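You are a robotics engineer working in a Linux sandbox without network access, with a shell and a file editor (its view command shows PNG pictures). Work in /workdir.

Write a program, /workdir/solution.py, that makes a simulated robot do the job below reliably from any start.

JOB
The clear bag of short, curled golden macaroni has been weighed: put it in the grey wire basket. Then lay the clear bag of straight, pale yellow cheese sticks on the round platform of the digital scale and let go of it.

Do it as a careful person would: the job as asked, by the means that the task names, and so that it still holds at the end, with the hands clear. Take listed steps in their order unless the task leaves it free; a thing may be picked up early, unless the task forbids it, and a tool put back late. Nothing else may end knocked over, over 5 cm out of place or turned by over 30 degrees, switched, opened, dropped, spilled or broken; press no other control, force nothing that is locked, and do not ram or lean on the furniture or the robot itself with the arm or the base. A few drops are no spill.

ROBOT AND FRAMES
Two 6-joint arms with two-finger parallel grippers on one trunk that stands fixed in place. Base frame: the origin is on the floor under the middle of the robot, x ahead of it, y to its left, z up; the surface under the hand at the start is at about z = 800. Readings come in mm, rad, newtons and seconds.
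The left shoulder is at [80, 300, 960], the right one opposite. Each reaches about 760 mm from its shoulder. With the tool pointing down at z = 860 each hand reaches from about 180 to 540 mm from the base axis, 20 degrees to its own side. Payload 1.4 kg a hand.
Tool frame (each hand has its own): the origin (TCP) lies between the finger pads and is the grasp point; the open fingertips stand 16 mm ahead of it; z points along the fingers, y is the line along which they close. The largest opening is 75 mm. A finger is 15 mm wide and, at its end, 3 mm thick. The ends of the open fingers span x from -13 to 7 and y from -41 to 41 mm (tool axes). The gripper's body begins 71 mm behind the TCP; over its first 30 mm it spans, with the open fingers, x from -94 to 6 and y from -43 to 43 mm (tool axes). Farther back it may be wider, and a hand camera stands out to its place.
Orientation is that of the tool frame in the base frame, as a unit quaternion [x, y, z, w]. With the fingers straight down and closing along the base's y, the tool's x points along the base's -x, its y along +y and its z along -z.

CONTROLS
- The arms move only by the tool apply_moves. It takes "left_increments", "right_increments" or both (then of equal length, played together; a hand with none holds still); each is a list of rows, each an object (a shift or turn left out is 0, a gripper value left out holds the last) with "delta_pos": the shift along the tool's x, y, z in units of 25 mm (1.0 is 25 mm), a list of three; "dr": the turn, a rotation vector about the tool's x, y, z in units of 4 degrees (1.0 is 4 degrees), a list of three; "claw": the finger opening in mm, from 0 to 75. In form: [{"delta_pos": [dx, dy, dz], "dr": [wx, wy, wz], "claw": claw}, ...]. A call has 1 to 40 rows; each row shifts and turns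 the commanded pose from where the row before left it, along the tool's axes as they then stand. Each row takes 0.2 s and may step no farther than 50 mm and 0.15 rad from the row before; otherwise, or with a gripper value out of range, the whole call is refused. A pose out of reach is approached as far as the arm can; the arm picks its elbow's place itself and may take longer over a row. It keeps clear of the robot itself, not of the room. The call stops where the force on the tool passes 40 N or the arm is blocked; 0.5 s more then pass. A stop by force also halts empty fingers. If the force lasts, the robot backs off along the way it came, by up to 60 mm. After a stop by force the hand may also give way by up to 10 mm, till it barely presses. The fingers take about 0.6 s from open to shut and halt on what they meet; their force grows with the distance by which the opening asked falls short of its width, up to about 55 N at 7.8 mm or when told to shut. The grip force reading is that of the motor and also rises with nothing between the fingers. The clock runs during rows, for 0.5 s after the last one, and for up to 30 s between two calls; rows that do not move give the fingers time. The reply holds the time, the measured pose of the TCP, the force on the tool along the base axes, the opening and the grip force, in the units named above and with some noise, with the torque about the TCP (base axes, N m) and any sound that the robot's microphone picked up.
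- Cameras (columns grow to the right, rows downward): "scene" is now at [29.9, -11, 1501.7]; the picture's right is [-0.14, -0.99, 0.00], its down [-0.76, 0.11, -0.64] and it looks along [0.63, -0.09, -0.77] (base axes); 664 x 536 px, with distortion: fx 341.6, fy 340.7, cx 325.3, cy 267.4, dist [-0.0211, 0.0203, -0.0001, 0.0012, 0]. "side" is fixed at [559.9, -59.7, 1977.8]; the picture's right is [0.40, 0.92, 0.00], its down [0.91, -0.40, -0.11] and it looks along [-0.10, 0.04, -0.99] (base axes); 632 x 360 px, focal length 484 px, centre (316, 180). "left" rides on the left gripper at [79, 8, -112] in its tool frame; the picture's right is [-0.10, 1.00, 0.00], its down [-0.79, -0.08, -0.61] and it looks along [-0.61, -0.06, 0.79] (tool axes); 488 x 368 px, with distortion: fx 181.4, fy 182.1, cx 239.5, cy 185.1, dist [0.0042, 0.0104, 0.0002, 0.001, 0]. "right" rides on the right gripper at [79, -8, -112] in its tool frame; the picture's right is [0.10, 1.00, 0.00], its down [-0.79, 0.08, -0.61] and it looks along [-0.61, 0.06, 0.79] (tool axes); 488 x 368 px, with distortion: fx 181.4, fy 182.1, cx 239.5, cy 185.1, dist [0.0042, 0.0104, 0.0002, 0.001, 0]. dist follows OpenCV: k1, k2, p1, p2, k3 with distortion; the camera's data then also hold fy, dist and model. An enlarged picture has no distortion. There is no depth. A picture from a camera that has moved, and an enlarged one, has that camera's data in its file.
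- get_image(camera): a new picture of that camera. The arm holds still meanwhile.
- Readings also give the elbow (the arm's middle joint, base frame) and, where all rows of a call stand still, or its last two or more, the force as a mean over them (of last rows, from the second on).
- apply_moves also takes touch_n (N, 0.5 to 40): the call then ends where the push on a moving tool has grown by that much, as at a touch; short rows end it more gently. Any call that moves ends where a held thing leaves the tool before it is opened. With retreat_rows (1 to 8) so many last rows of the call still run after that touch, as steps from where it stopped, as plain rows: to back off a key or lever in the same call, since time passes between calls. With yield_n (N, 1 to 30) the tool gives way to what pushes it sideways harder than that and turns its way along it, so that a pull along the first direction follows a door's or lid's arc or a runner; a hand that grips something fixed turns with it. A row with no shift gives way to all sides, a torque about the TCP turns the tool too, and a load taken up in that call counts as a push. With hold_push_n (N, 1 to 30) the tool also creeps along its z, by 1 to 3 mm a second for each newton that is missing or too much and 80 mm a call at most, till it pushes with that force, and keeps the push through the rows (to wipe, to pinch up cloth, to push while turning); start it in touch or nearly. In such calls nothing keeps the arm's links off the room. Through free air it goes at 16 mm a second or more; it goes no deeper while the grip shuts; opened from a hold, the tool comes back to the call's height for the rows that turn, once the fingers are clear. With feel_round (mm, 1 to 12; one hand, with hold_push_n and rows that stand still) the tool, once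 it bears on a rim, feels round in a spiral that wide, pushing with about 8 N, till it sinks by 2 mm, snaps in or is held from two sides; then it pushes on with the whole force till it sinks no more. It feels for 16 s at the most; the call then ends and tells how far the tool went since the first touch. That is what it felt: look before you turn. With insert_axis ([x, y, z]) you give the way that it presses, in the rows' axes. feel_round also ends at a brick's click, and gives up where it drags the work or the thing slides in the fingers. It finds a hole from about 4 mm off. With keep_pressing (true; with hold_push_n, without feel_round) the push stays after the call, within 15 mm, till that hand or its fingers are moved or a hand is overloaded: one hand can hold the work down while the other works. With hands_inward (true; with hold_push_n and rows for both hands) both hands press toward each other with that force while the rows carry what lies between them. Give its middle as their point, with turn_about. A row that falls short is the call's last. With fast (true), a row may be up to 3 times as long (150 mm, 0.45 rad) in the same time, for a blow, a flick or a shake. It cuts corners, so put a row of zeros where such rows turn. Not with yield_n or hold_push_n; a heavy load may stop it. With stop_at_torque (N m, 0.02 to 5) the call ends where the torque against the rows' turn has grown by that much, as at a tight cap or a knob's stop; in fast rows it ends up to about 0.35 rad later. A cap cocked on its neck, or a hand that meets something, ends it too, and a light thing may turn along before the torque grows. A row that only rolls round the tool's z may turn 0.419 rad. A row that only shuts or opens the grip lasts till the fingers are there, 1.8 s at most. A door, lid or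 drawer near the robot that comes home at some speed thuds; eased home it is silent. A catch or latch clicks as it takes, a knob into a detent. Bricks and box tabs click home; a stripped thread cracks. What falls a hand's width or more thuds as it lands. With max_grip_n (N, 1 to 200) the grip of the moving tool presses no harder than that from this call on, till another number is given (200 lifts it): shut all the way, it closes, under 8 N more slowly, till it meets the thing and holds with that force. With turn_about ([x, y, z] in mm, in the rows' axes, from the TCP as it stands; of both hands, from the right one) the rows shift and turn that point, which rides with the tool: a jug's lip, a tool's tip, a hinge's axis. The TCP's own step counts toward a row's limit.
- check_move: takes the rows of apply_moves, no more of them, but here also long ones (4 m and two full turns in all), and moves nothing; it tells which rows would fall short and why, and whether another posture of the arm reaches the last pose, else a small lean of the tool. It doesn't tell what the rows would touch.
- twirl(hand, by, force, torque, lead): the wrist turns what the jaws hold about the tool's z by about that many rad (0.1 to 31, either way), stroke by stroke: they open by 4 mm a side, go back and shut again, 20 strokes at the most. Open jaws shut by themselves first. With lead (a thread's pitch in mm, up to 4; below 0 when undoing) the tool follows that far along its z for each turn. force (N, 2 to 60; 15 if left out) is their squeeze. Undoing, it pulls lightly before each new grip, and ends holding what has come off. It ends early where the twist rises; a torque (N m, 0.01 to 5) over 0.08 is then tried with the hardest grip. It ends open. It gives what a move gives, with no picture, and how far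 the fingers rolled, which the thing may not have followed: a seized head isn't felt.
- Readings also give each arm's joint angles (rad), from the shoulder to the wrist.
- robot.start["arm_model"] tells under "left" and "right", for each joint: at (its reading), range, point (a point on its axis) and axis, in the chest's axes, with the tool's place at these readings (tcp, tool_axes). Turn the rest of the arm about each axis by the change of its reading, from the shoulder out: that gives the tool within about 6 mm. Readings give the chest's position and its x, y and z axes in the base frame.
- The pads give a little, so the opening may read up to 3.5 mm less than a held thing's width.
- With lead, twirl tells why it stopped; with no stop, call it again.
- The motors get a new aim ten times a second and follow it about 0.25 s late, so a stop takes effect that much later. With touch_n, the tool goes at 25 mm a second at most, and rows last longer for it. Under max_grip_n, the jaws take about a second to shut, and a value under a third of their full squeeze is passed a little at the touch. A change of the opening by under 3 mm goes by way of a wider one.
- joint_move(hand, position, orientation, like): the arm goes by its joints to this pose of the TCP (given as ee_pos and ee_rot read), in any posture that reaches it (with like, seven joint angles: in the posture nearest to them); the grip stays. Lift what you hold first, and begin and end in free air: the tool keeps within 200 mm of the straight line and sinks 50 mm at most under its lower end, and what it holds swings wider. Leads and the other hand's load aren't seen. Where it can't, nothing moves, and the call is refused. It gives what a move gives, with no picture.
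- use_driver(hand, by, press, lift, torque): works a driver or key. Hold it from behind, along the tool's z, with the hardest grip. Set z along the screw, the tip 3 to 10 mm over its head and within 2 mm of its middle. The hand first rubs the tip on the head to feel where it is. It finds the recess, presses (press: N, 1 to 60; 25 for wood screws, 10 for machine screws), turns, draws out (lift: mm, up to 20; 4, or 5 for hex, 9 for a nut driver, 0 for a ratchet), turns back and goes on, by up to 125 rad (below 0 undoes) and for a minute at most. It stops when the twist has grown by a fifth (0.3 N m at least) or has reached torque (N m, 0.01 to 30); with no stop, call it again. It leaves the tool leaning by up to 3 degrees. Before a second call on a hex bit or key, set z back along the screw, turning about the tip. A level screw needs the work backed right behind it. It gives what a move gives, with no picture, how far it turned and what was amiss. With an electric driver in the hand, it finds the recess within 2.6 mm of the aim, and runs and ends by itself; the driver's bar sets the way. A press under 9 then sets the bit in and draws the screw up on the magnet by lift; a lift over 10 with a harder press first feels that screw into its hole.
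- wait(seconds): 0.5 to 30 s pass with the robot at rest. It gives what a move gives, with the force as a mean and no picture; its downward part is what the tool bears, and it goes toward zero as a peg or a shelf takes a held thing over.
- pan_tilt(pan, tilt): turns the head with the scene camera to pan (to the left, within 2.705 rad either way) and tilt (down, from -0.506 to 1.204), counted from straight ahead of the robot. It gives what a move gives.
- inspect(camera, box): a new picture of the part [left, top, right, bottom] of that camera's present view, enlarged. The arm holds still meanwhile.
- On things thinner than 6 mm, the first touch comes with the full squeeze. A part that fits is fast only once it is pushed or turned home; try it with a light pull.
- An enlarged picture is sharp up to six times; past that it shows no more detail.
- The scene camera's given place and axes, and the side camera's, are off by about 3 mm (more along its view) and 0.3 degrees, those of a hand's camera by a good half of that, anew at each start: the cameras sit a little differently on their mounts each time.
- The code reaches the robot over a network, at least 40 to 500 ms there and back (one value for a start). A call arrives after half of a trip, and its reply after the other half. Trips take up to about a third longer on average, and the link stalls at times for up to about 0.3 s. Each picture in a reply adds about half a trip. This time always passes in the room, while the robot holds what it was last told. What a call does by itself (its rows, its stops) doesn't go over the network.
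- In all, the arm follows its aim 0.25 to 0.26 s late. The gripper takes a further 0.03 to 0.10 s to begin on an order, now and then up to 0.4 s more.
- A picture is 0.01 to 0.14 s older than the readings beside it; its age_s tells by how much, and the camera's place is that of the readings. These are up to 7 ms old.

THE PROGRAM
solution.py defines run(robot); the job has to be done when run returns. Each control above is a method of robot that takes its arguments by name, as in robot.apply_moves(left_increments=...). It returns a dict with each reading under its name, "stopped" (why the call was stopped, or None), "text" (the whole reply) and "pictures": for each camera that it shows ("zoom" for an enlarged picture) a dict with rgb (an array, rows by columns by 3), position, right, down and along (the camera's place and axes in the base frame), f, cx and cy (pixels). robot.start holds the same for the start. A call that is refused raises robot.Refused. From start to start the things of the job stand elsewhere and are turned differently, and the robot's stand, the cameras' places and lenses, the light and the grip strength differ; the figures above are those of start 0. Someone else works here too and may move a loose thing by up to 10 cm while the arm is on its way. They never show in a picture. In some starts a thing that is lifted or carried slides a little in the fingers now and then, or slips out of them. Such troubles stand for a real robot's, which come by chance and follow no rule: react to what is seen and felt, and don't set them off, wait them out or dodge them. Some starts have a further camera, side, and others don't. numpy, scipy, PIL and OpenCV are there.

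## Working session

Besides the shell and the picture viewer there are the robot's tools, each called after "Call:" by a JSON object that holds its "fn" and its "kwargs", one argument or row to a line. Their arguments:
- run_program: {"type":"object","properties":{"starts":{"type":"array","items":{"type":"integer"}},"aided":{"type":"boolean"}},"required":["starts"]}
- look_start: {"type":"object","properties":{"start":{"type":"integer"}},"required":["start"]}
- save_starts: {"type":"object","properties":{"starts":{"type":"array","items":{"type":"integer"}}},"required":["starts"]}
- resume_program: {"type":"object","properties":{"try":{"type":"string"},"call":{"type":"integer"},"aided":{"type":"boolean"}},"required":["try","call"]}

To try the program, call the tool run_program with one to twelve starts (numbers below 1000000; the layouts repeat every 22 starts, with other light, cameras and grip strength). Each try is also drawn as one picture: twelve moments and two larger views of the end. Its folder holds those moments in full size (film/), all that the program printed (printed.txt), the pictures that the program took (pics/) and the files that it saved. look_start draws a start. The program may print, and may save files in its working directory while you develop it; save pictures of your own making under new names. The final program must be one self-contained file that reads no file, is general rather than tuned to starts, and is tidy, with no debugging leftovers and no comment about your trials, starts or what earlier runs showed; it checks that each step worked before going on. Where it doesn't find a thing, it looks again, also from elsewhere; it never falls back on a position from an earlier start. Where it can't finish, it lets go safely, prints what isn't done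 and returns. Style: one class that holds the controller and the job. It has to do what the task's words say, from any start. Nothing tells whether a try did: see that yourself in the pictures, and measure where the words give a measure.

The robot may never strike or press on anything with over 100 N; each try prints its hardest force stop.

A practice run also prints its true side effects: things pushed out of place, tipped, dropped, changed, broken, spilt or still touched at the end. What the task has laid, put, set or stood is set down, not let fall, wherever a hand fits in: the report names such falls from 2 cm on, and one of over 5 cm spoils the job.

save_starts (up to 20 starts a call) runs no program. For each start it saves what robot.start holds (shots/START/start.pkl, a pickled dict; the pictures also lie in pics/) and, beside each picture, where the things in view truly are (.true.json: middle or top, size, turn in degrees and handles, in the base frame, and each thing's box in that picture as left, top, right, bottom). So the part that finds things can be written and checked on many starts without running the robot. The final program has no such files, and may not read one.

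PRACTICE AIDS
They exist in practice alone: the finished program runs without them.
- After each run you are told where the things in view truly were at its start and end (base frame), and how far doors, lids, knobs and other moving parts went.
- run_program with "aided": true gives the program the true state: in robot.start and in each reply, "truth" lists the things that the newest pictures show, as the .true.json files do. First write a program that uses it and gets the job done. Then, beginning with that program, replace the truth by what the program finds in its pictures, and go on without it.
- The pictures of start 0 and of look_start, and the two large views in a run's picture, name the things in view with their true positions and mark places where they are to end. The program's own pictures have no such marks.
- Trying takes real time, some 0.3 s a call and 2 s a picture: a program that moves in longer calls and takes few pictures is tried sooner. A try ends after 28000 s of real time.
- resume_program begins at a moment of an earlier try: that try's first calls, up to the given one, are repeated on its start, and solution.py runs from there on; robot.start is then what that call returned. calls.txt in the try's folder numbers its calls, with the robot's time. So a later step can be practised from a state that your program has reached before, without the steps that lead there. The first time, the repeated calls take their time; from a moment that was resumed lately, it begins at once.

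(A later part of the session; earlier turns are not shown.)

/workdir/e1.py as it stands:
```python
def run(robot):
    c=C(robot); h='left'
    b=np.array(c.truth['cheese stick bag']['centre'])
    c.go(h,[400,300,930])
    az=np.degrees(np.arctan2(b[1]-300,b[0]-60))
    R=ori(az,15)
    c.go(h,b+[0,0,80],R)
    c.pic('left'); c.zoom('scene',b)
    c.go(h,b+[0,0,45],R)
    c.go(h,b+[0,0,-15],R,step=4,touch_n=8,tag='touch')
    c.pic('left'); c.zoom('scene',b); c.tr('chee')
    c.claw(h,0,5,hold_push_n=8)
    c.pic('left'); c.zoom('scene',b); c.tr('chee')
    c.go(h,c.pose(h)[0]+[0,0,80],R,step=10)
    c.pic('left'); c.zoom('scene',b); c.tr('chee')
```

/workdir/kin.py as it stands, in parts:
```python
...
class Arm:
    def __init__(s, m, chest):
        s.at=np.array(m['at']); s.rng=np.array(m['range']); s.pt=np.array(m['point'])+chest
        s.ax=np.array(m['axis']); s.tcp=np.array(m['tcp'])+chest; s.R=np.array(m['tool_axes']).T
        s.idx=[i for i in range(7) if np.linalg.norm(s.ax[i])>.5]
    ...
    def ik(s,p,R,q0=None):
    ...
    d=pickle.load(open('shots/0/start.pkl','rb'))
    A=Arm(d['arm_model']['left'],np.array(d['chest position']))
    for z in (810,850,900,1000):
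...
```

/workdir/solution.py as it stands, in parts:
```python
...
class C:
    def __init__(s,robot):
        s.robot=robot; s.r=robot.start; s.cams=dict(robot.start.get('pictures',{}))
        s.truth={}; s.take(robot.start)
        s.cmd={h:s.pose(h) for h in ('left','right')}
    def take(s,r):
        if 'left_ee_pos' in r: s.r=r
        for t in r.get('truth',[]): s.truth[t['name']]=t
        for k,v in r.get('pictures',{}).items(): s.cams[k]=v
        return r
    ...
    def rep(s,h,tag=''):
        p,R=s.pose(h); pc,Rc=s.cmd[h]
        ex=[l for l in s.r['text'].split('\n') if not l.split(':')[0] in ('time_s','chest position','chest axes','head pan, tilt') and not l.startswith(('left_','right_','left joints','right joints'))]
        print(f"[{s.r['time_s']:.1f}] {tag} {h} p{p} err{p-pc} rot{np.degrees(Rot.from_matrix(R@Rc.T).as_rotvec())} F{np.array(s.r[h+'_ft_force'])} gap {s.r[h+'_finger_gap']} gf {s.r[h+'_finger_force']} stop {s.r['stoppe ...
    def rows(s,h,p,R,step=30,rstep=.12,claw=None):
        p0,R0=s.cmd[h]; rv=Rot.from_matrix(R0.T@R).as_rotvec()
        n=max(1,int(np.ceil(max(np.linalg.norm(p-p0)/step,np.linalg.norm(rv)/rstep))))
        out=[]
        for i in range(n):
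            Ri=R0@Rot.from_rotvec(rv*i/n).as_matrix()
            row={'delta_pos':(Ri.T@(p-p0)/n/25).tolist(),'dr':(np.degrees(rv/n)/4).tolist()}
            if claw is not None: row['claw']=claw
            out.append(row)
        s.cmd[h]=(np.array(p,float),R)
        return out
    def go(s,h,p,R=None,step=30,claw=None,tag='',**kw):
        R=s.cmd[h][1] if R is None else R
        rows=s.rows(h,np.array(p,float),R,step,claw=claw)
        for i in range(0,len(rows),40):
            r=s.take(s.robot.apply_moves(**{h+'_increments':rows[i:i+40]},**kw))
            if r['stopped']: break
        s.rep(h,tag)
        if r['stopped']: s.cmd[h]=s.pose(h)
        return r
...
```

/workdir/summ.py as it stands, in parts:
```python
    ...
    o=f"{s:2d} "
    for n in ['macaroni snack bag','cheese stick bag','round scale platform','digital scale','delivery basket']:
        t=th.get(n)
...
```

View /workdir/v/z.png

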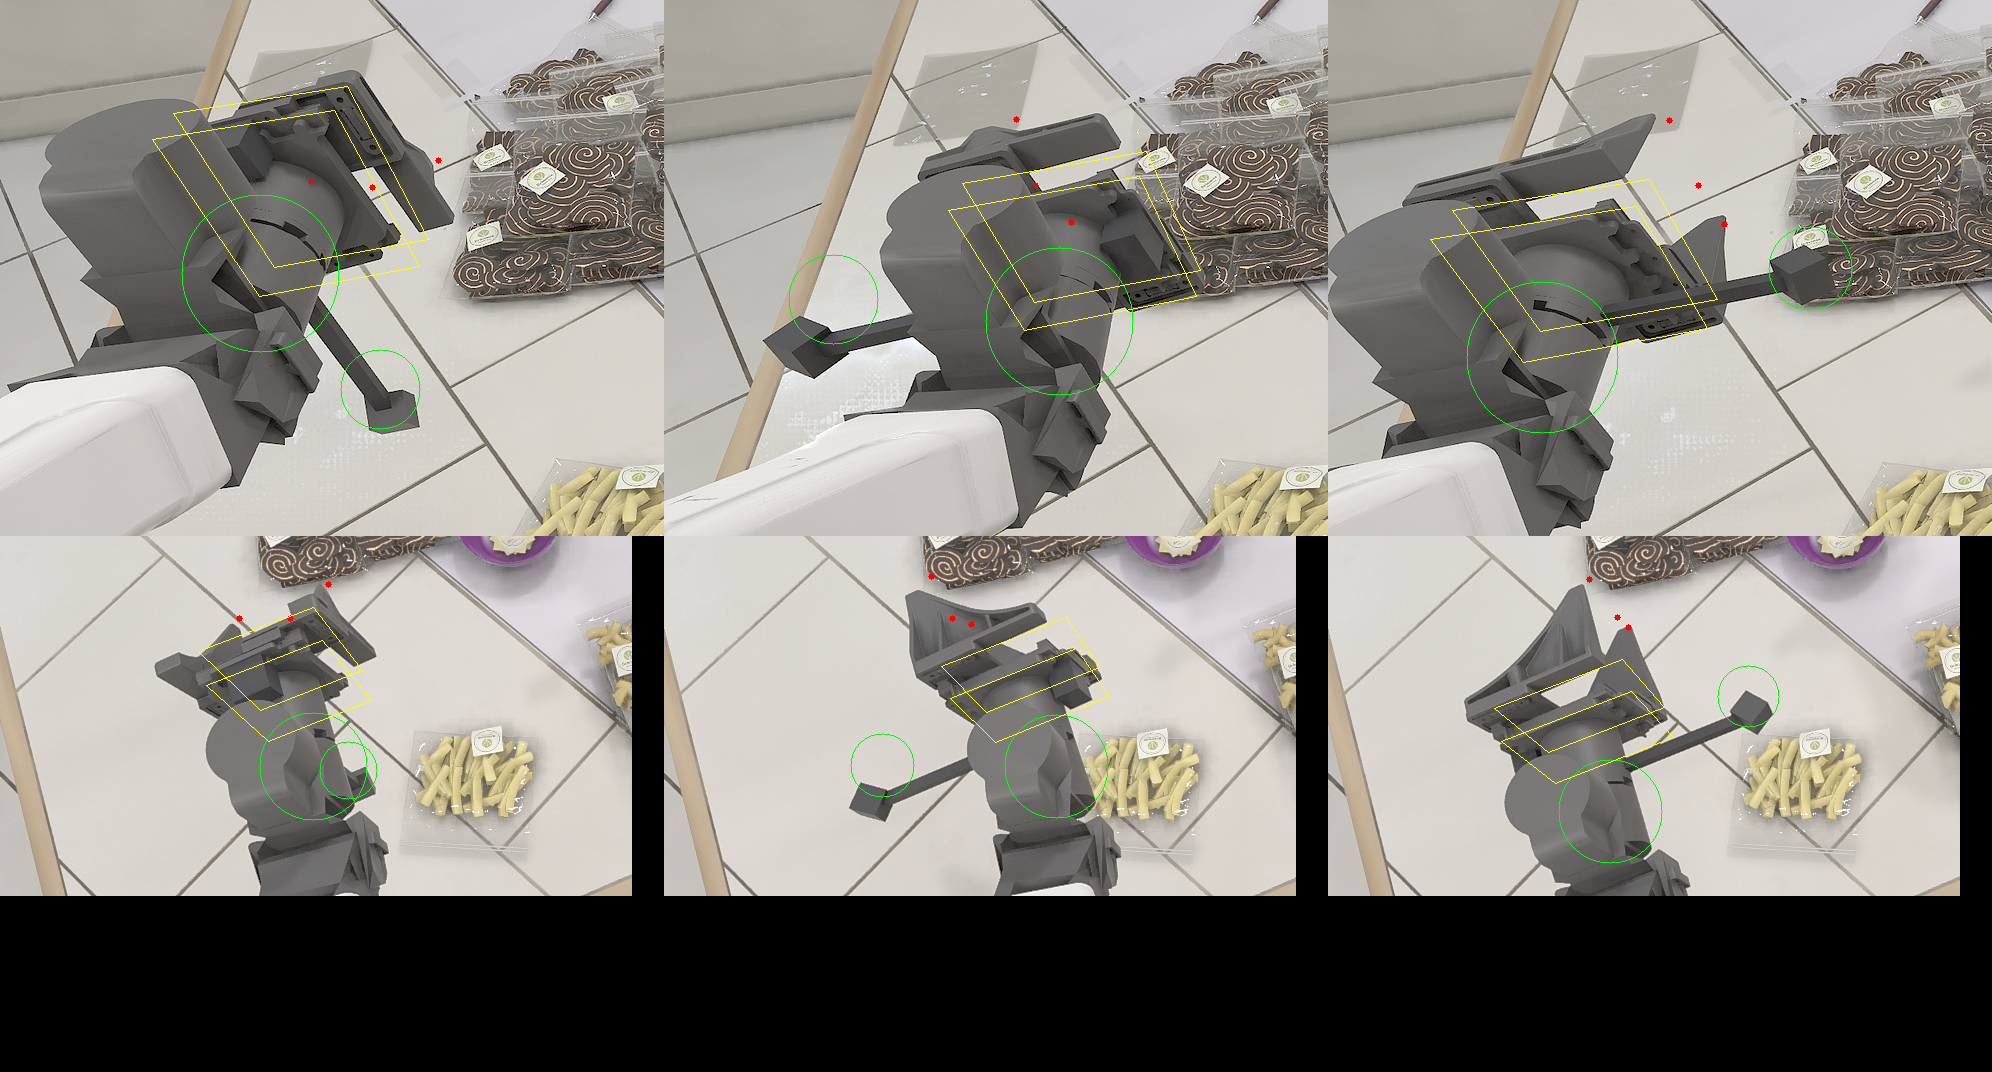

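```bash
cd /workdir; cat > proto.py <<'E'
import numpy as np, cv2, pickle
from scipy.spatial.transform import Rotation
np.set_printoptions(precision=1,suppress=True,linewidth=160)
TABLE=800.
class Job:
    SIDE={'left':1,'right':-1}
    def __init__(self,robot):
        self.robot=robot; self.state=robot.start; self.truth={}; self.log=[]
        self.take(robot.start)
        self.arms={h:self.arm_geometry(robot.start['arm_model'][h],robot.start['chest position']) for h in self.SIDE}
        self.aim={h:self.measured(h) for h in self.SIDE}
        self.view=robot.start['pictures']['scene']
    def take(self,r):
        if 'left_ee_pos' in r: self.state=r
        for t in r.get('truth',[]): self.truth[t['name']]=t
        for k,v in r.get('pictures',{}).items():
            self.log.append(dict(cam=k,pic=v,truth=r.get('truth'),state={a:b for a,b in self.state.items() if a not in('pictures','truth','text')},tag=getattr(self,'tag','start')))
        return r
    def rep(s,h,tag=''):
        p,R=s.measured(h); pc,Rc=s.aim[h]; r=s.state
        ex=[l for l in r['text'].split('\n') if not l.split(':')[0] in ('time_s','chest position','chest axes','head pan, tilt') and not l.startswith(('left_','right_','left joints','right joints'))]
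        print(f"[{r['time_s']:.1f}] {tag} {h} p{p} err{p-pc} rot{np.degrees(Rotation.from_matrix(R@Rc.T).as_rotvec())} F{np.array(r[h+'_ft_force'])} gap {r[h+'_finger_gap']} gf {r[h+'_finger_force']} stop {r['stopped']}",ex)
    def measured(self,hand):
        return np.array(self.state[hand+'_ee_pos'],float),Rotation.from_quat(self.state[hand+'_ee_rot']).as_matrix()
    @staticmethod
    def axes(pose):
        h,t=np.radians(pose[...,3]),np.radians(pose[...,4])
        z=np.stack([np.cos(h)*np.sin(t),np.sin(h)*np.sin(t),-np.cos(t)],-1)
        y=np.stack([-np.sin(h),np.cos(h),0*h],-1)
        return np.stack([np.cross(y,z),y,z],-1)
    def pose(self,hand):
        p,R=self.aim[hand]
        heading=np.arctan2(-R[0,1],R[1,1])
        lean=np.arctan2(R[0,2]*np.cos(heading)+R[1,2]*np.sin(heading),-R[2,2])
        return np.r_[p,np.degrees([heading,lean])]
    @staticmethod
    def arm_geometry(model,chest):
        pts=np.array(model['point'])+chest; ax=np.array(model['axis']); at=model['at']; rng=np.array(model['range'])
        out=np.cross(ax[1],[0,0,1.])
        wrist=pts[6]+ax[6]*((pts[5]-pts[6])@ax[6])
        chain=np.array([[(p-pts[0])@out,p[2]] for p in (pts[1],pts[3],pts[4],wrist)])
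        links=np.diff(chain,axis=0); slope=np.arctan2(links[:,1],links[:,0])
        bend=np.r_[np.pi/2-slope[0],-np.diff(slope)]
        limits=np.array([rng[j]-at[j]+b for j,b in zip((1,3,4),bend)])
        limits[1,0]=max(limits[1,0],.3)
        return dict(axis=pts[0,:2],shoulder=chain[0],lengths=np.linalg.norm(links,axis=1),limits=limits,roll=rng[6,1],
                    wrist=np.array(model['tool_axes'])@(wrist-np.array(model['tcp'])-chest))
    def reachable(self,hand,pose):
        arm=self.arms[hand]; R=self.axes(pose); upper,fore,last=arm['lengths']
        wrist=pose[...,:3]+R@arm['wrist']
        out=wrist[...,:2]-arm['axis']; radius=np.linalg.norm(out,axis=-1); out=out/radius[...,None]
        slope=np.arctan2(R[...,2,2],(R[...,:2,2]*out).sum(-1))
        dr=radius-last*np.cos(slope)-arm['shoulder'][0]; dz=wrist[...,2]-last*np.sin(slope)-arm['shoulder'][1]
        elbow=np.arccos(np.clip((dr**2+dz**2-upper**2-fore**2)/(2*upper*fore),-1,1))
        rise=np.arctan2(dz,dr)+np.arctan2(fore*np.sin(elbow),upper+fore*np.cos(elbow))
        bends=np.stack([np.pi/2-rise,elbow,rise-elbow-slope],-1)
        roll=np.arccos(np.clip((R[...,:2,0]*out).sum(-1)*np.sin(slope)-R[...,2,0]*np.cos(slope),-1,1))
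        return ((bends>arm['limits'][:,0]+.06)&(bends<arm['limits'][:,1]-.06)).all(-1)&(roll<arm['roll']-.2)
    @staticmethod
    def hand_balls(gap):
        balls=[(85,0,-120,24),(45,0,-130,12),(-44,0,-125,38),(-44,0,-166,42),(-44,0,-215,50)]
        balls+=[(x,y,-84,16) for x in(-80,-44,-8) for y in(-30,30)]
        for s in(-1,1):
            balls+=[(x,s*(gap/2+14),-64,16) for x in(-80,-44,-8)]+[(-35,s*(gap/2+8),-35,14)]
        tips=[(-3,s*(gap/2+2),z,9) for s in(-1,1) for z in(7,-15)]
        return np.array(balls,float),np.array(tips,float)
    @staticmethod
    def local(points,thing):
        c,s=np.cos(thing[2]),np.sin(thing[2]); d=points[...,:2]-thing[:2]
        return np.stack([c*d[...,0]+s*d[...,1],c*d[...,1]-s*d[...,0]],-1)
    @staticmethod
    def box_distance(xy,half,corner):
        q=np.abs(xy)-half+corner
        return np.linalg.norm(np.maximum(q,0),axis=-1)+np.minimum(q.max(-1),0)-corner
    def wall_distance(self,p):
        h=p[...,2]-TABLE
        across=self.box_distance(self.local(p,self.basket),np.array([148.,108]),25)+np.clip(1-h/150,0,1)*20
        return np.hypot(across,np.maximum(h-148,0))-3
    def clearance(self,pose,gap):
        R=self.axes(pose); body,tips=self.hand_balls(gap)
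        at=lambda b:pose[...,None,:3]+np.einsum('...ij,kj->...ki',R,b[:,:3])
        p=at(body); h=p[...,2]-TABLE
        scale=np.hypot(np.maximum(self.box_distance(self.local(p,self.scale)+[30,0],np.array([95.,62]),15),0),np.maximum(h-36,0))
        free=(np.minimum(np.minimum(self.wall_distance(p),h),scale)-body[:,3]).min(-1)
        return np.minimum(free,(self.wall_distance(at(tips))-tips[:,3]).min(-1))
    def leaned(self,hand,poses):
        "least added lean that is reachable"
        trial=np.repeat(poses[...,None,:],31,-2); trial[...,4]+=2.*np.arange(31)
        ok=self.reachable(hand,trial)&(trial[...,4]<=70)
        out=poses.copy(); out[...,4]+=2.*ok.argmax(-1)
        return out,ok.any(-1)
    def column(self,hand,spots,costs,low,high,gap=75):
        "best vertical way down to one of the spots"
        out=spots.mean(0)-self.arms[hand]['axis']; radial=np.degrees(np.arctan2(out[1],out[0]))
        turns=np.arange(-75,76,7.5); zs=np.linspace(high,low,int((high-low)/20)+2)
        poses=np.zeros((len(spots),len(turns),len(zs),5))
        poses[...,:2]=spots[:,None,None]; poses[...,2]=zs; poses[...,3]=radial+turns[:,None]
        poses,ok=self.leaned(hand,poses)
        near=zs<=low+60
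        poses[:,:,near,4]=poses[:,:,near,4].max(-1,keepdims=True)
        free=self.clearance(poses,gap).min(-1)
        score=np.minimum(free,30)-.3*poses[...,-1,4]-.05*np.abs(turns)-costs[:,None]
        score[~ok.all(-1)]=-np.inf
        best=np.unravel_index(score.argmax(),score.shape)
        print('  column',hand,poses[best][0],poses[best][-1],'free',round(free[best],1),score[best])
        return poses[best] if np.isfinite(score[best]) else None
    def follow(self,hand,poses,step=30,**kw):
        rows=[]; p0,R0=self.aim[hand]
        for pose in np.atleast_2d(poses):
            p,R=pose[:3],self.axes(pose); turn=Rotation.from_matrix(R0.T@R).as_rotvec()
            n=max(1,int(np.ceil(max(np.linalg.norm(p-p0)/step,np.linalg.norm(turn)/.12))))
            for i in range(n):
                Ri=R0@Rotation.from_rotvec(turn*i/n).as_matrix()
                rows.append({'delta_pos':(Ri.T@(p-p0)/n/25).tolist(),'dr':(np.degrees(turn)/n/4).tolist()})
            p0,R0=p.copy(),R
        self.aim[hand]=p0,R0
        for i in range(0,len(rows),40):
            r=self.take(self.robot.apply_moves(**{hand+'_increments':rows[i:i+40]},**kw))
            self.rep(hand,self.tag)
            if r['stopped']:
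                self.aim[hand]=self.measured(hand); return False
        return True
    def way(self,hand,a,b):
        n=max(2,int(np.ceil(max(np.linalg.norm(b[:3]-a[:3])/30,np.abs(b[3:]-a[3:]).max()/6)))+1)
        return np.linspace(a,b,n)[1:]
    def travel(self,hand,goal,height):
        here=self.pose(hand); up=here.copy(); up[2]=max(height,here[2]); over=goal.copy(); over[2]=max(height,goal[2])
        poses=np.vstack([self.way(hand,*ab) for ab in((here,up),(up,over),(over,goal))])
        poses,ok=self.leaned(hand,poses)
        print('  travel ok',ok.all(),'free',self.clearance(poses,self.state[hand+'_finger_gap']).min().round())
        return self.follow(hand,poses,40)
    def grip(self,hand,w,**kw):
        self.take(self.robot.apply_moves(**{hand+'_increments':[{'claw':w}]*2},**kw)); self.rep(hand,'grip')
    def px(self,p,c):
        d=np.array(p)-c['position']; z=d@c['along']
        return np.array([c['cx']+c['f']*(d@c['right'])/z,c['cy']+c['f']*(d@c['down'])/z])
    def zoom(self,p,mm):
        c=self.view; u,v=self.px(p,c); w=mm*c['f']/((np.array(p)-c['position'])@c['along']); H,W=c['rgb'].shape[:2]; h=w*H/W
        return self.take(self.robot.inspect(camera='scene',box=[int(max(0,u-w)),int(max(0,v-h)),int(min(W,u+w)),int(min(H,v+h))]))['pictures']['zoom']
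    def look(self,p=(550,0,830),mm=480):
        self.zoom(p,mm); T=self.truth
        self.basket=np.r_[T['delivery basket']['centre'][:2],np.radians(T['delivery basket']['yaw'])]
        self.scale=np.r_[T['round scale platform']['centre'][:2],np.radians(T['digital scale']['yaw']+90)]
        for k in('macaroni snack bag','cheese stick bag'): print('     ',self.tag,{a:b for a,b in T[k].items() if a!='box'})
        print('      basket',self.basket,'scale',self.scale)
    def park(self,hand):
        self.tag='park'
        self.travel(hand,np.array([300,self.SIDE[hand]*410,1030,self.SIDE[hand]*20,10.]),1030)
    def touch_down(self,hand,surface):
        pose=self.pose(hand); pose[2]=surface+16+6
        self.follow(hand,pose,10)
        for i in range(6):
            before=self.measured(hand)[0][2]; pose[2]-=8
            self.follow(hand,pose,4)
            if before-self.measured(hand)[0][2]<3.5 : break
    def pick(self,hand,name,surface):
        for i in range(3):
            b=np.array(self.truth[name]['centre']); self.tag='hover '+name[:4]
            col=self.column(hand,b[None,:2],np.zeros(1),surface+16,surface+130)
            self.travel(hand,col[0],1030 if i==0 else 0)
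            self.look(b,300); self.take(self.robot.get_image(camera=hand))
            if np.linalg.norm(self.truth[name]['centre']-b)<10: break
        self.tag='down'
        self.follow(hand,col[col[:,2]>surface+50],25)
        self.touch_down(hand,surface)
        self.grip(hand,0,max_grip_n=20); self.tag='pinched'
        self.look(b,200)
        self.tag='lift'
        self.follow(hand,col[::-1][1:],15)
        self.look(b+[0,0,100],200); self.take(self.robot.get_image(camera=hand))
    def run(self):
        self.tag='start'
        self.take(self.robot.pan_tilt(pan=0,tilt=.9)); self.view=self.take(self.robot.get_image(camera='scene'))['pictures']['scene']
        self.look()
        self.park('right'); self.park('left'); self.tag='survey'; self.look()
        self.pick('right','macaroni snack bag',836)
        for i in range(3):
            was=self.basket; self.tag='over basket'
            loc=np.array([(a,b) for a in range(-45,46,15) for b in(-20,0,20)],float); c,s=np.cos(was[2]),np.sin(was[2])
            col=self.column('right',was[:2]+loc@np.array([[c,s],[-s,c]]),np.linalg.norm(loc*[.1,.2],axis=1),TABLE+22,1030,60)
            self.travel('right',col[0],1030); self.look(np.r_[was[:2],900],330)
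            if np.linalg.norm(self.basket-was)<10: break
        self.tag='into'
        self.follow('right',col[col[:,2]>TABLE+60],25); self.touch_down('right',TABLE+6)
        self.follow('right',self.pose('right')+[0,0,14,0,0],7)
        self.look(np.r_[was[:2],850],250)
        self.grip('right',60); self.follow('right',col[::-1][1:],20); self.tag='released'; self.look(np.r_[was[:2],850],250);self.take(self.robot.get_image(camera='right'))
        self.park('right'); self.tag='survey2'; self.look(); self.look(np.r_[self.scale[:2],836],180)
        self.pick('left','cheese stick bag',TABLE)
        for i in range(3):
            was=self.scale; self.tag='over scale'
            off=np.array(self.truth['cheese stick bag']['centre'][:2])-self.measured('left')[0][:2]
            col=self.column('left',was[None,:2],np.zeros(1),852,950)
            self.travel('left',col[0],950); self.look(np.r_[was[:2],850],250);self.take(self.robot.get_image(camera='left'))
            if np.linalg.norm(self.scale-was)<10: break
        self.tag='onto'
        self.follow('left',col[col[:,2]>890],25); self.touch_down('left',836)
        self.follow('left',self.pose('left')+[0,0,14,0,0],7)
        self.look(np.r_[was[:2],850],200)
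        self.grip('left',75); self.follow('left',col[::-1][1:],15); self.tag='released';self.take(self.robot.get_image(camera='left'))
        self.park('left'); self.tag='end'; self.look(); self.look(np.r_[self.scale[:2],836],180)
def run(robot):
    j=Job(robot)
    try: j.run()
    finally: pickle.dump(j.log,open('log.pkl','wb'))
E
cp proto.py solution.py; cat > t_ik.py <<'E'
import pickle,numpy as np,time
from proto import Job
from kin import Arm
class Rb: pass
rb=Rb(); rb.start=pickle.load(open('shots/0/start.pkl','rb'))
j=Job(rb); print(j.arms)
rng=np.random.default_rng(0)
for h,s in(('left',1),('right',-1)):
    A=Arm(rb.start['arm_model'][h],np.array(rb.start['chest position'])); n=[0,0,0,0]
    for i in range(80):
        pose=np.array([rng.uniform(300,700),s*rng.uniform(-50,450),rng.uniform(810,1050),rng.uniform(-90,90),rng.uniform(0,60)])
        a=bool(j.reachable(h,pose)); q,e=A.ik(pose[:3],j.axes(pose)); n[2*a+(e<1)]+=1
        if a!=(e<1): print(h,pose,a,q.round(2).tolist(),e)
    print(n)
j.basket=np.array([560,-180,0.]); j.scale=np.array([600,50,0.])
loc=np.array([(a,b) for a in range(-45,46,15) for b in(-20,0,20)],float)
t=time.time()
for bx,by in((560,-180),(560,-230),(510,-230),(461,-189),(620,-200)):
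    j.basket=np.array([bx,by,0.]); j.column('right',j.basket[:2]+loc,np.linalg.norm(loc*[.1,.2],axis=1),822,1030,60)
print(time.time()-t)
j.basket=np.array([560,-180,0.]); j.column('right',np.array([[615,59.]]),np.zeros(1),852,966)
j.column('left',np.array([[729,280.]]),np.zeros(1),816,930)
j.column('left',np.array([[700,280.]]),np.zeros(1),816,930)
j.basket=np.array([461,-189,0.]);j.scale=np.array([550,0,0.]); j.column('right',np.array([[565,9.]]),np.zeros(1),852,966)
E
python3 t_ik.py
```

```text
{'left': {'axis': array([ 59.9, 300.1]), 'shoulder': array([ 20., 960.]), 'lengths': array([263.9, 252.3,  74. ]), 'limits': array([[-1.5,  2.1],
       [ 0.3,  2.8],
       [-1.3,  1.8]]), 'roll': np.float64(2.05949), 'wrist': array([ -44. ,   -0.1, -166.3])}, 'right': {'axis': array([  59.9, -299.9]), 'shoulder': array([ 20., 960.]), 'lengths': array([264. , 252.2,  74. ]), 'limits': array([[-1.5,  2.1],
       [ 0.3,  2.8],
       [-1.3,  1.8]]), 'roll': np.float64(2.05949), 'wrist': array([ -44.1,    0. , -166.4])}}
left [ 437.7  165.1 1041.9   11.2   15.5] False [0.35, 0.51, 0.0, 0.91, 1.48, 1.71, 0.52] 3.326810989104373e-13
[38, 1, 0, 41]
right [432.7 -72.8 984.1  -4.3   9. ] False [0.52, 0.75, 0.0, 0.75, 1.51, 1.66, 0.59] 0.3005606468259466
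right [ 690.5 -132.4  830.    28.4   43. ] False [0.23, 1.27, 0.0, 0.55, 0.59, 1.39, -0.2] 2.3981585605506014e-12
[23, 2, 0, 55]
  column right [ 605.  -180.  1030.    -1.5   40. ] [ 605.  -180.   822.    -1.5   24. ] free 30.9 17.55
  column right [ 590.  -230.  1030.    15.5   36. ] [ 590.  -230.   822.    15.5   20. ] free 27.0 17.615288127591896
  column right [ 510.  -230.  1030.     1.3   20. ] [ 510.  -230.   822.     1.3    0. ] free 34.6 29.625
  column right [ 461.  -189.  1030.     0.5   16. ] [ 461.  -189.   822.     0.5    0. ] free 34.9 29.25
  column right [ 665.  -200.  1030.    17.6   52. ] [ 665.  -200.   822.    17.6   38. ] free 20.3 4.03195171108416
0.42575764656066895
  column right [615.   59.  966.   40.4  56. ] [615.   59.  852.   40.4  50. ] free 8.9 -6.474582795517399
  column left [729.  280.  930.   -1.7  54. ] [729.  280.  816.   -1.7  50. ] free 4.0 -10.979264502728483
  column left [700.  280.  930.   -1.8  46. ] [700.  280.  816.   -1.8  42. ] free 24.3 11.701277516784353
  column right [565.    9.  966.    1.4  44. ] [565.    9.  852.    1.4  38. ] free 19.3 6.398791836980285
```

Call:
{"fn": "run_program", "kwargs": {
  "starts": [1,10,12],
  "aided": true
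}}

```text
start 1: the program ran to its end; ended at 88 s after 62 calls; force stops 0; side effects: none; picture: runs/006_start1/film.png
truly, at the start (base frame, mm): macaroni snack bag middle [565.0, -41.0, 851.0], turned -90.0 degrees; delivery basket middle [510.0, -280.0, 875.0], turned 0.0 degrees; cheese stick bag middle [504.0, 193.0, 813.0], turned 63.0 degrees; round scale platform middle [550.0, -50.0, 831.0], turned -90.0 degrees; tare key middle [450.0, -92.0, 826.0], slid to -0.0 (shut 0.0, open 2.0); power key middle [450.0, -69.0, 826.0], slid to -0.0 (shut 0.0, open 2.0); digital scale middle [520.0, -50.0, 814.0], turned -90.0 degrees; spiral cracker middle [711.0, -265.0, 816.0], turned -80.0 degrees; see-through lid middle [663.0, -491.0, 806.0], turned -42.0 degrees; spiral cracker middle [733.0, -262.0, 823.0], turned 29.0 degrees; spiral cracker middle [758.0, -311.0, 816.0], turned -5.0 degrees; spiral cracker middle [762.0, -285.0, 821.0], turned -20.0 degrees; spiral cracker middle [762.0, -261.0, 816.0], turned 10.0 degrees; spiral cracker middle [786.0, -279.0, 827.0], turned 5.0 degrees; spiral cracker middle [771.0, -447.0, 878.0], turned -118.0 degrees; round flowered jar middle [569.0, -668.0, 886.0], turned 110.0 degrees
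truly, at the end (base frame, mm): macaroni snack bag middle [497.0, -277.0, 820.0]; delivery basket middle [510.0, -280.0, 875.0], turned 0.0 degrees; cheese stick bag middle [558.0, -60.0, 847.0]; round scale platform middle [550.0, -49.0, 831.0], turned -89.0 degrees; bucket lid middle [572.0, -672.0, 981.0], turned -90.0 degrees; tare key middle [450.0, -92.0, 826.0], slid to -0.0 (shut 0.0, open 2.0); round flowered jar middle [569.0, -668.0, 886.0], turned 110.0 degrees; power key middle [450.0, -69.0, 826.0], slid to -0.0 (shut 0.0, open 2.0); see-through lid middle [663.0, -491.0, 806.0], turned -42.0 degrees
truly, parts that move: tare key slides from 0 (shut) to 2 (open) mm: -0 at the start, -0 to -0 on the way, -0 at the end; power key slides from 0 (shut) to 2 (open) mm: -0 at the start, -0 to -0 on the way, -0 at the end; second bag cabinet drawer slides from 0 (shut) to 455 (open) mm: 0 at the start, 0 to 0 on the way, 0 at the end; tape roll turns from 0 (shut) to 360 (open) degrees: 0 at the start, 0 to 0 on the way, 0 at the end
0, 18.0, 914.0], [471.0, -56.0, 909.0], [575.0, -98.0, 991.0]], 'top_z': 997.0}
      basket [ 510. -280.    0.] scale [550. -49.   0.]
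[73.1] onto left p[550.  -47.6 901.5] err[ 0.   1.4 10.3] rot[-0.4 -0.3  0.2] F[ 2.5 -1.2  2.3] gap 2.6 gf 19.8 stop None []
[74.6] onto left p[550.  -47.2 865.7] err[0.  1.8 7.7] rot[-0.3 -0.2  0.3] F[ 0.9 -1.1  1.2] gap 2.7 gf 20.3 stop None []
[75.6] onto left p[551.2 -47.3 858.6] err[1.2 1.7 8.6] rot[-0.5 -0.4  0.3] F[-1.1  0.3  1.2] gap 2.7 gf 20.8 stop None []
[76.6] onto left p[552.6 -50.  855.6] err[ 2.6 -1.  13.6] rot[-0.8 -0.8  0. ] F[ 1.6 -1.4  2. ] gap 2.2 gf 16.3 stop None []
[77.7] onto left p[550.  -48.9 857.8] err[0.  0.1 1.8] rot[-0.3 -0.1  0. ] F[-5.   3.5 -0.6] gap 2.0 gf 16.5 stop None []
      onto {'name': 'macaroni snack bag', 'centre': [497.0, -277.0, 820.0], 'corners': [[582.0, -246.0, 808.0], [466.0, -196.0, 822.0], [409.0, -311.0, 835.0], [537.0, -351.0, 810.0]], 'top_z': 844.0}
      onto {'name': 'cheese stick bag', 'centre': [557.0, -59.0, 850.0], 'corners': [[643.0, -63.0, 857.0], [571.0, 20.0, 852.0], [466.0, -44.0, 846.0], [535.0, -121.0, 861.0]], 'top_z': 868.0}
      basket [ 510. -280.    0.] scale [550. -49.   0.]
[79.3] grip left p[550.  -48.6 857.8] err[0.  0.4 1.8] rot[-0.2 -0.1  0.2] F[ 1.2 -0.9 -0.2] gap 74.7 gf 0.1 stop None []
[81.9] onto left p[549.5 -47.5 939.8] err[ -0.5   1.5 -10.2] rot[0.6 1.1 0.1] F[-6.4  4.9 -3.8] gap 74.7 gf 0.1 stop None []
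  travel ok True free 79.0
[87.2] park left p[ 298.9  409.  1028.7] err[-1.1 -1.  -1.3] rot[0.3 0.  0.1] F[-3.4 -2.  -3.4] gap 74.7 gf 0.1 stop None []
      end {'name': 'macaroni snack bag', 'centre': [497.0, -277.0, 820.0], 'corners': [[582.0, -246.0, 808.0], [466.0, -196.0, 822.0], [409.0, -311.0, 835.0], [537.0, -351.0, 810.0]], 'top_z': 844.0}
      end {'name': 'cheese stick bag', 'centre': [558.0, -60.0, 847.0], 'corners': [[645.0, -61.0, 847.0], [571.0, 28.0, 841.0], [464.0, -44.0, 842.0], [538.0, -132.0, 851.0]], 'top_z': 863.0}
      basket [ 510. -280.    0.] scale [550. -49.   0.]
      end {'name': 'macaroni snack bag', 'centre': [497.0, -277.0, 820.0], 'corners': [[582.0, -246.0, 808.0], [466.0, -196.0, 822.0], [409.0, -311.0, 835.0], [537.0, -351.0, 810.0]], 'top_z': 844.0}
      end {'name': 'cheese stick bag', 'centre': [558.0, -60.0, 847.0], 'corners': [[645.0, -61.0, 847.0], [571.0, 28.0, 841.0], [464.0, -44.0, 842.0], [538.0, -132.0, 851.0]], 'top_z': 863.0}
      basket [ 510. -280.    0.] scale [550. -49.   0.]

start 10: the program ran to its end; ended at 85 s after 59 calls; force stops 0; side effects: none; picture: runs/006_start10/film.png
truly, at the start (base frame, mm): macaroni snack bag middle [615.0, 59.0, 851.0], turned -90.0 degrees; delivery basket middle [560.0, -180.0, 875.0], turned 0.0 degrees; cheese stick bag middle [567.0, 238.0, 813.0], turned -92.0 degrees; round scale platform middle [600.0, 50.0, 831.0], turned -90.0 degrees; power key middle [500.0, 31.0, 826.0], slid to -0.0 (shut 0.0, open 2.0); digital scale middle [570.0, 50.0, 814.0], turned -90.0 degrees; tare key middle [500.0, 8.0, 826.0], slid to -0.0 (shut 0.0, open 2.0); round flowered jar middle [619.0, -568.0, 886.0], turned 110.0 degrees; see-through lid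 middle [713.0, -391.0, 806.0], turned -42.0 degrees; bucket lid middle [622.0, -572.0, 981.0], turned -90.0 degrees
truly, at the end (base frame, mm): macaroni snack bag middle [592.0, -152.0, 822.0]; delivery basket middle [560.0, -180.0, 875.0], turned 0.0 degrees; cheese stick bag middle [607.0, 54.0, 848.0]; round scale platform middle [600.0, 51.0, 831.0], turned -91.0 degrees; bucket lid middle [622.0, -572.0, 981.0], turned -90.0 degrees; round flowered jar middle [619.0, -568.0, 886.0], turned 110.0 degrees
truly, parts that move: power key slides from 0 (shut) to 2 (open) mm: -0 at the start, -0 to -0 on the way, -0 at the end; tare key slides from 0 (shut) to 2 (open) mm: -0 at the start, -0 to -0 on the way, -0 at the end; tape roll turns from 0 (shut) to 360 (open) degrees: 0 at the start, 0 to 0 on the way, 0 at the end; second bag cabinet drawer slides from 0 (shut) to 455 (open) mm: 0 at the start, 0 to 0 on the way, 0 at the end
 [599.  50.   0.]
[70.1] onto left p[597.7  50.7 898.4] err[-1.3  0.7  7.2] rot[-0.5 -0.3  0.1] F[0.4 1.4 0.2] gap 4.0 gf 20.2 stop None []
[71.5] onto left p[602.3  48.5 868.4] err[ 3.3 -1.5 10.4] rot[-0.9 -1.1  0.2] F[ 1.4 -0.2  3. ] gap 4.0 gf 20.5 stop None []
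[72.6] onto left p[603.4  48.  864. ] err[ 4.4 -2.  14. ] rot[-1.  -1.4  0.2] F[0.4 0.2 2.2] gap 3.9 gf 19.1 stop None []
[73.6] onto left p[605.   47.6 859.1] err[ 6.  -2.4 17.1] rot[-1.2 -2.   0.2] F[ 0.2 -1.6  2.6] gap 3.7 gf 18.9 stop None []
[74.7] onto left p[606.2  46.7 856.1] err[ 7.2 -3.3 22.1] rot[-1.5 -2.4  0.2] F[ 0.1 -0.4  4.1] gap 4.0 gf 18.9 stop None []
[75.7] onto left p[604.1  47.2 859.9] err[ 5.1 -2.8 11.9] rot[-1.1 -1.7  0.1] F[-3.5  1.7  0.6] gap 4.0 gf 19.0 stop None []
      onto {'name': 'macaroni snack bag', 'centre': [592.0, -152.0, 822.0], 'corners': [[672.0, -198.0, 809.0], [632.0, -83.0, 845.0], [510.0, -102.0, 822.0], [563.0, -230.0, 822.0]], 'top_z': 852.0}
      onto {'name': 'cheese stick bag', 'centre': [601.0, 44.0, 856.0], 'corners': [[678.0, 54.0, 868.0], [590.0, 118.0, 858.0], [535.0, 3.0, 848.0], [640.0, -24.0, 874.0]], 'top_z': 884.0}
      basket [ 560. -180.    0.] scale [599.  50.   0.]
[77.4] grip left p[603.6  48.1 857.3] err[ 4.6 -1.9  9.3] rot[-0.9 -1.1  0.2] F[-7.   3.1  0. ] gap 73.7 gf 0.0 stop None []
[80.0] onto left p[599.4  50.  937.5] err[  0.4   0.  -12.5] rot[0.4 1.2 0.1] F[-2.8  1.8 -2.9] gap 74.7 gf 0.0 stop None []
  travel ok True free 75.0
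[84.9] park left p[ 301.6  411.9 1028.7] err[ 1.6  1.9 -1.3] rot[0.2 0.  0.2] F[ 3.1 -0.2  1.6] gap 74.7 gf 0.0 stop None []
      end {'name': 'macaroni snack bag', 'centre': [592.0, -152.0, 822.0], 'corners': [[672.0, -198.0, 809.0], [632.0, -83.0, 845.0], [510.0, -102.0, 822.0], [563.0, -230.0, 822.0]], 'top_z': 852.0}
      end {'name': 'cheese stick bag', 'centre': [607.0, 54.0, 848.0], 'corners': [[692.0, 65.0, 840.0], [591.0, 135.0, 849.0], [534.0, 16.0, 848.0], [647.0, -26.0, 841.0]], 'top_z': 864.0}
      basket [ 560. -180.    0.] scale [600.  51.   0.]
      end {'name': 'macaroni snack bag', 'centre': [592.0, -152.0, 822.0], 'corners': [[672.0, -198.0, 809.0], [632.0, -83.0, 845.0], [510.0, -102.0, 822.0], [563.0, -230.0, 822.0]], 'top_z': 852.0}
      end {'name': 'cheese stick bag', 'centre': [607.0, 54.0, 848.0], 'corners': [[692.0, 65.0, 840.0], [591.0, 135.0, 849.0], [534.0, 16.0, 848.0], [647.0, -26.0, 841.0]], 'top_z': 864.0}
      basket [ 560. -180.    0.] scale [600.  51.   0.]

start 12: the program ran to its end; ended at 86 s after 58 calls; force stops 0; side effects: stick bag was dropped, not set down; cheese stick bag was let fall 5 cm into its place; picture: runs/006_start12/film.png
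truly, at the start (base frame, mm): macaroni snack bag middle [615.0, 9.0, 851.0], turned -90.0 degrees; delivery basket middle [560.0, -230.0, 875.0], turned 0.0 degrees; cheese stick bag middle [729.0, 280.0, 813.0], turned -93.0 degrees; round scale platform middle [600.0, 0.0, 831.0], turned -90.0 degrees; tare key middle [500.0, -42.0, 826.0], slid to -0.0 (shut 0.0, open 2.0); power key middle [500.0, -19.0, 826.0], slid to -0.0 (shut 0.0, open 2.0); digital scale middle [570.0, 0.0, 814.0], turned -90.0 degrees; see-through lid middle [713.0, -441.0, 806.0], turned -42.0 degrees; round flowered jar middle [619.0, -618.0, 886.0], turned 110.0 degrees
truly, at the end (base frame, mm): macaroni snack bag middle [575.0, -245.0, 820.0]; delivery basket middle [560.0, -230.0, 875.0], turned 0.0 degrees; cheese stick bag middle [777.0, 290.0, 814.0]; round scale platform middle [602.0, 2.0, 831.0], turned -89.0 degrees; bucket lid middle [622.0, -622.0, 981.0], turned -90.0 degrees; round flowered jar middle [619.0, -618.0, 886.0], turned 110.0 degrees
truly, parts that move: tare key slides from 0 (shut) to 2 (open) mm: -0 at the start, -0 to -0 on the way, -0 at the end; power key slides from 0 (shut) to 2 (open) mm: -0 at the start, -0 to -0 on the way, -0 at the end; tape roll turns from 0 (shut) to 360 (open) degrees: 0 at the start, 0 to 0 on the way, 0 at the end
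, [719.0, 227.0, 818.0], [842.0, 231.0, 825.0]], 'top_z': 830.0}
      basket [ 560. -230.    0.] scale [600.  -1.   0.]
[72.2] onto left p[599.   -2.6 894.7] err[-1.  -1.6  3.5] rot[-0.4 -0.4 -0.1] F[10.7 -5.9  2.3] gap 0.1 gf 45.3 stop None []
[73.6] onto left p[599.6  -2.2 865.9] err[-0.4 -1.2  7.9] rot[-0.5 -0.5  0. ] F[ 2.3 -2.   1.3] gap 0.1 gf 45.4 stop None []
[74.6] onto left p[599.7  -2.9 859.7] err[-0.3 -1.9  9.7] rot[-0.7 -0.9 -0.1] F[ 2.7 -0.9  1.8] gap 0.1 gf 45.7 stop None []
[75.6] onto left p[602.1  -3.8 858.9] err[ 2.1 -2.8 16.9] rot[-1.  -1.5 -0. ] F[-0.2  0.4  2.7] gap 0.1 gf 45.1 stop None []
[76.5] onto left p[599.3  -2.1 859.7] err[-0.7 -1.1  3.7] rot[-0.5 -0.6  0. ] F[-5.5  2.3 -1.3] gap 0.1 gf 45.5 stop None []
      onto {'name': 'macaroni snack bag', 'centre': [575.0, -245.0, 820.0], 'corners': [[660.0, -208.0, 816.0], [536.0, -168.0, 820.0], [490.0, -288.0, 824.0], [622.0, -307.0, 815.0]], 'top_z': 841.0}
      onto {'name': 'cheese stick bag', 'centre': [777.0, 290.0, 814.0], 'corners': [[852.0, 339.0, 815.0], [733.0, 359.0, 814.0], [719.0, 227.0, 818.0], [842.0, 231.0, 825.0]], 'top_z': 830.0}
      basket [ 560. -230.    0.] scale [600.  -1.   0.]
[78.6] grip left p[597.8  -7.2 861. ] err[-2.2 -6.2  5. ] rot[-1.4 -0.6 -0.5] F[ 1.4 -0.3 -0.1] gap 74.6 gf 0.1 stop None []
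[81.2] onto left p[599.9  -2.3 942.9] err[-0.1 -1.3 -7.1] rot[ 0.3  0.9 -0.3] F[ 4.5 -2.7 -0.2] gap 74.6 gf 0.2 stop None []
  travel ok True free 75.0
[86.1] park left p[ 299.7  411.3 1028.6] err[-0.3  1.3 -1.4] rot[ 0.2 -0.2  0.2] F[-1.6 -1.  -1.1] gap 74.6 gf 0.1 stop None []
      end {'name': 'macaroni snack bag', 'centre': [575.0, -245.0, 820.0], 'corners': [[660.0, -208.0, 816.0], [536.0, -168.0, 820.0], [490.0, -288.0, 824.0], [622.0, -307.0, 815.0]], 'top_z': 841.0}
      end {'name': 'cheese stick bag', 'centre': [777.0, 290.0, 814.0], 'corners': [[852.0, 339.0, 815.0], [733.0, 359.0, 814.0], [719.0, 227.0, 818.0], [842.0, 231.0, 825.0]], 'top_z': 830.0}
      basket [ 560. -230.    0.] scale [602.   2.   0.]
      end {'name': 'macaroni snack bag', 'centre': [575.0, -245.0, 820.0], 'corners': [[660.0, -208.0, 816.0], [536.0, -168.0, 820.0], [490.0, -288.0, 824.0], [622.0, -307.0, 815.0]], 'top_z': 841.0}
      end {'name': 'cheese stick bag', 'centre': [777.0, 290.0, 814.0], 'corners': [[852.0, 339.0, 815.0], [733.0, 359.0, 814.0], [719.0, 227.0, 818.0], [842.0, 231.0, 825.0]], 'top_z': 830.0}
      basket [ 560. -230.    0.] scale [602.   2.   0.]
```

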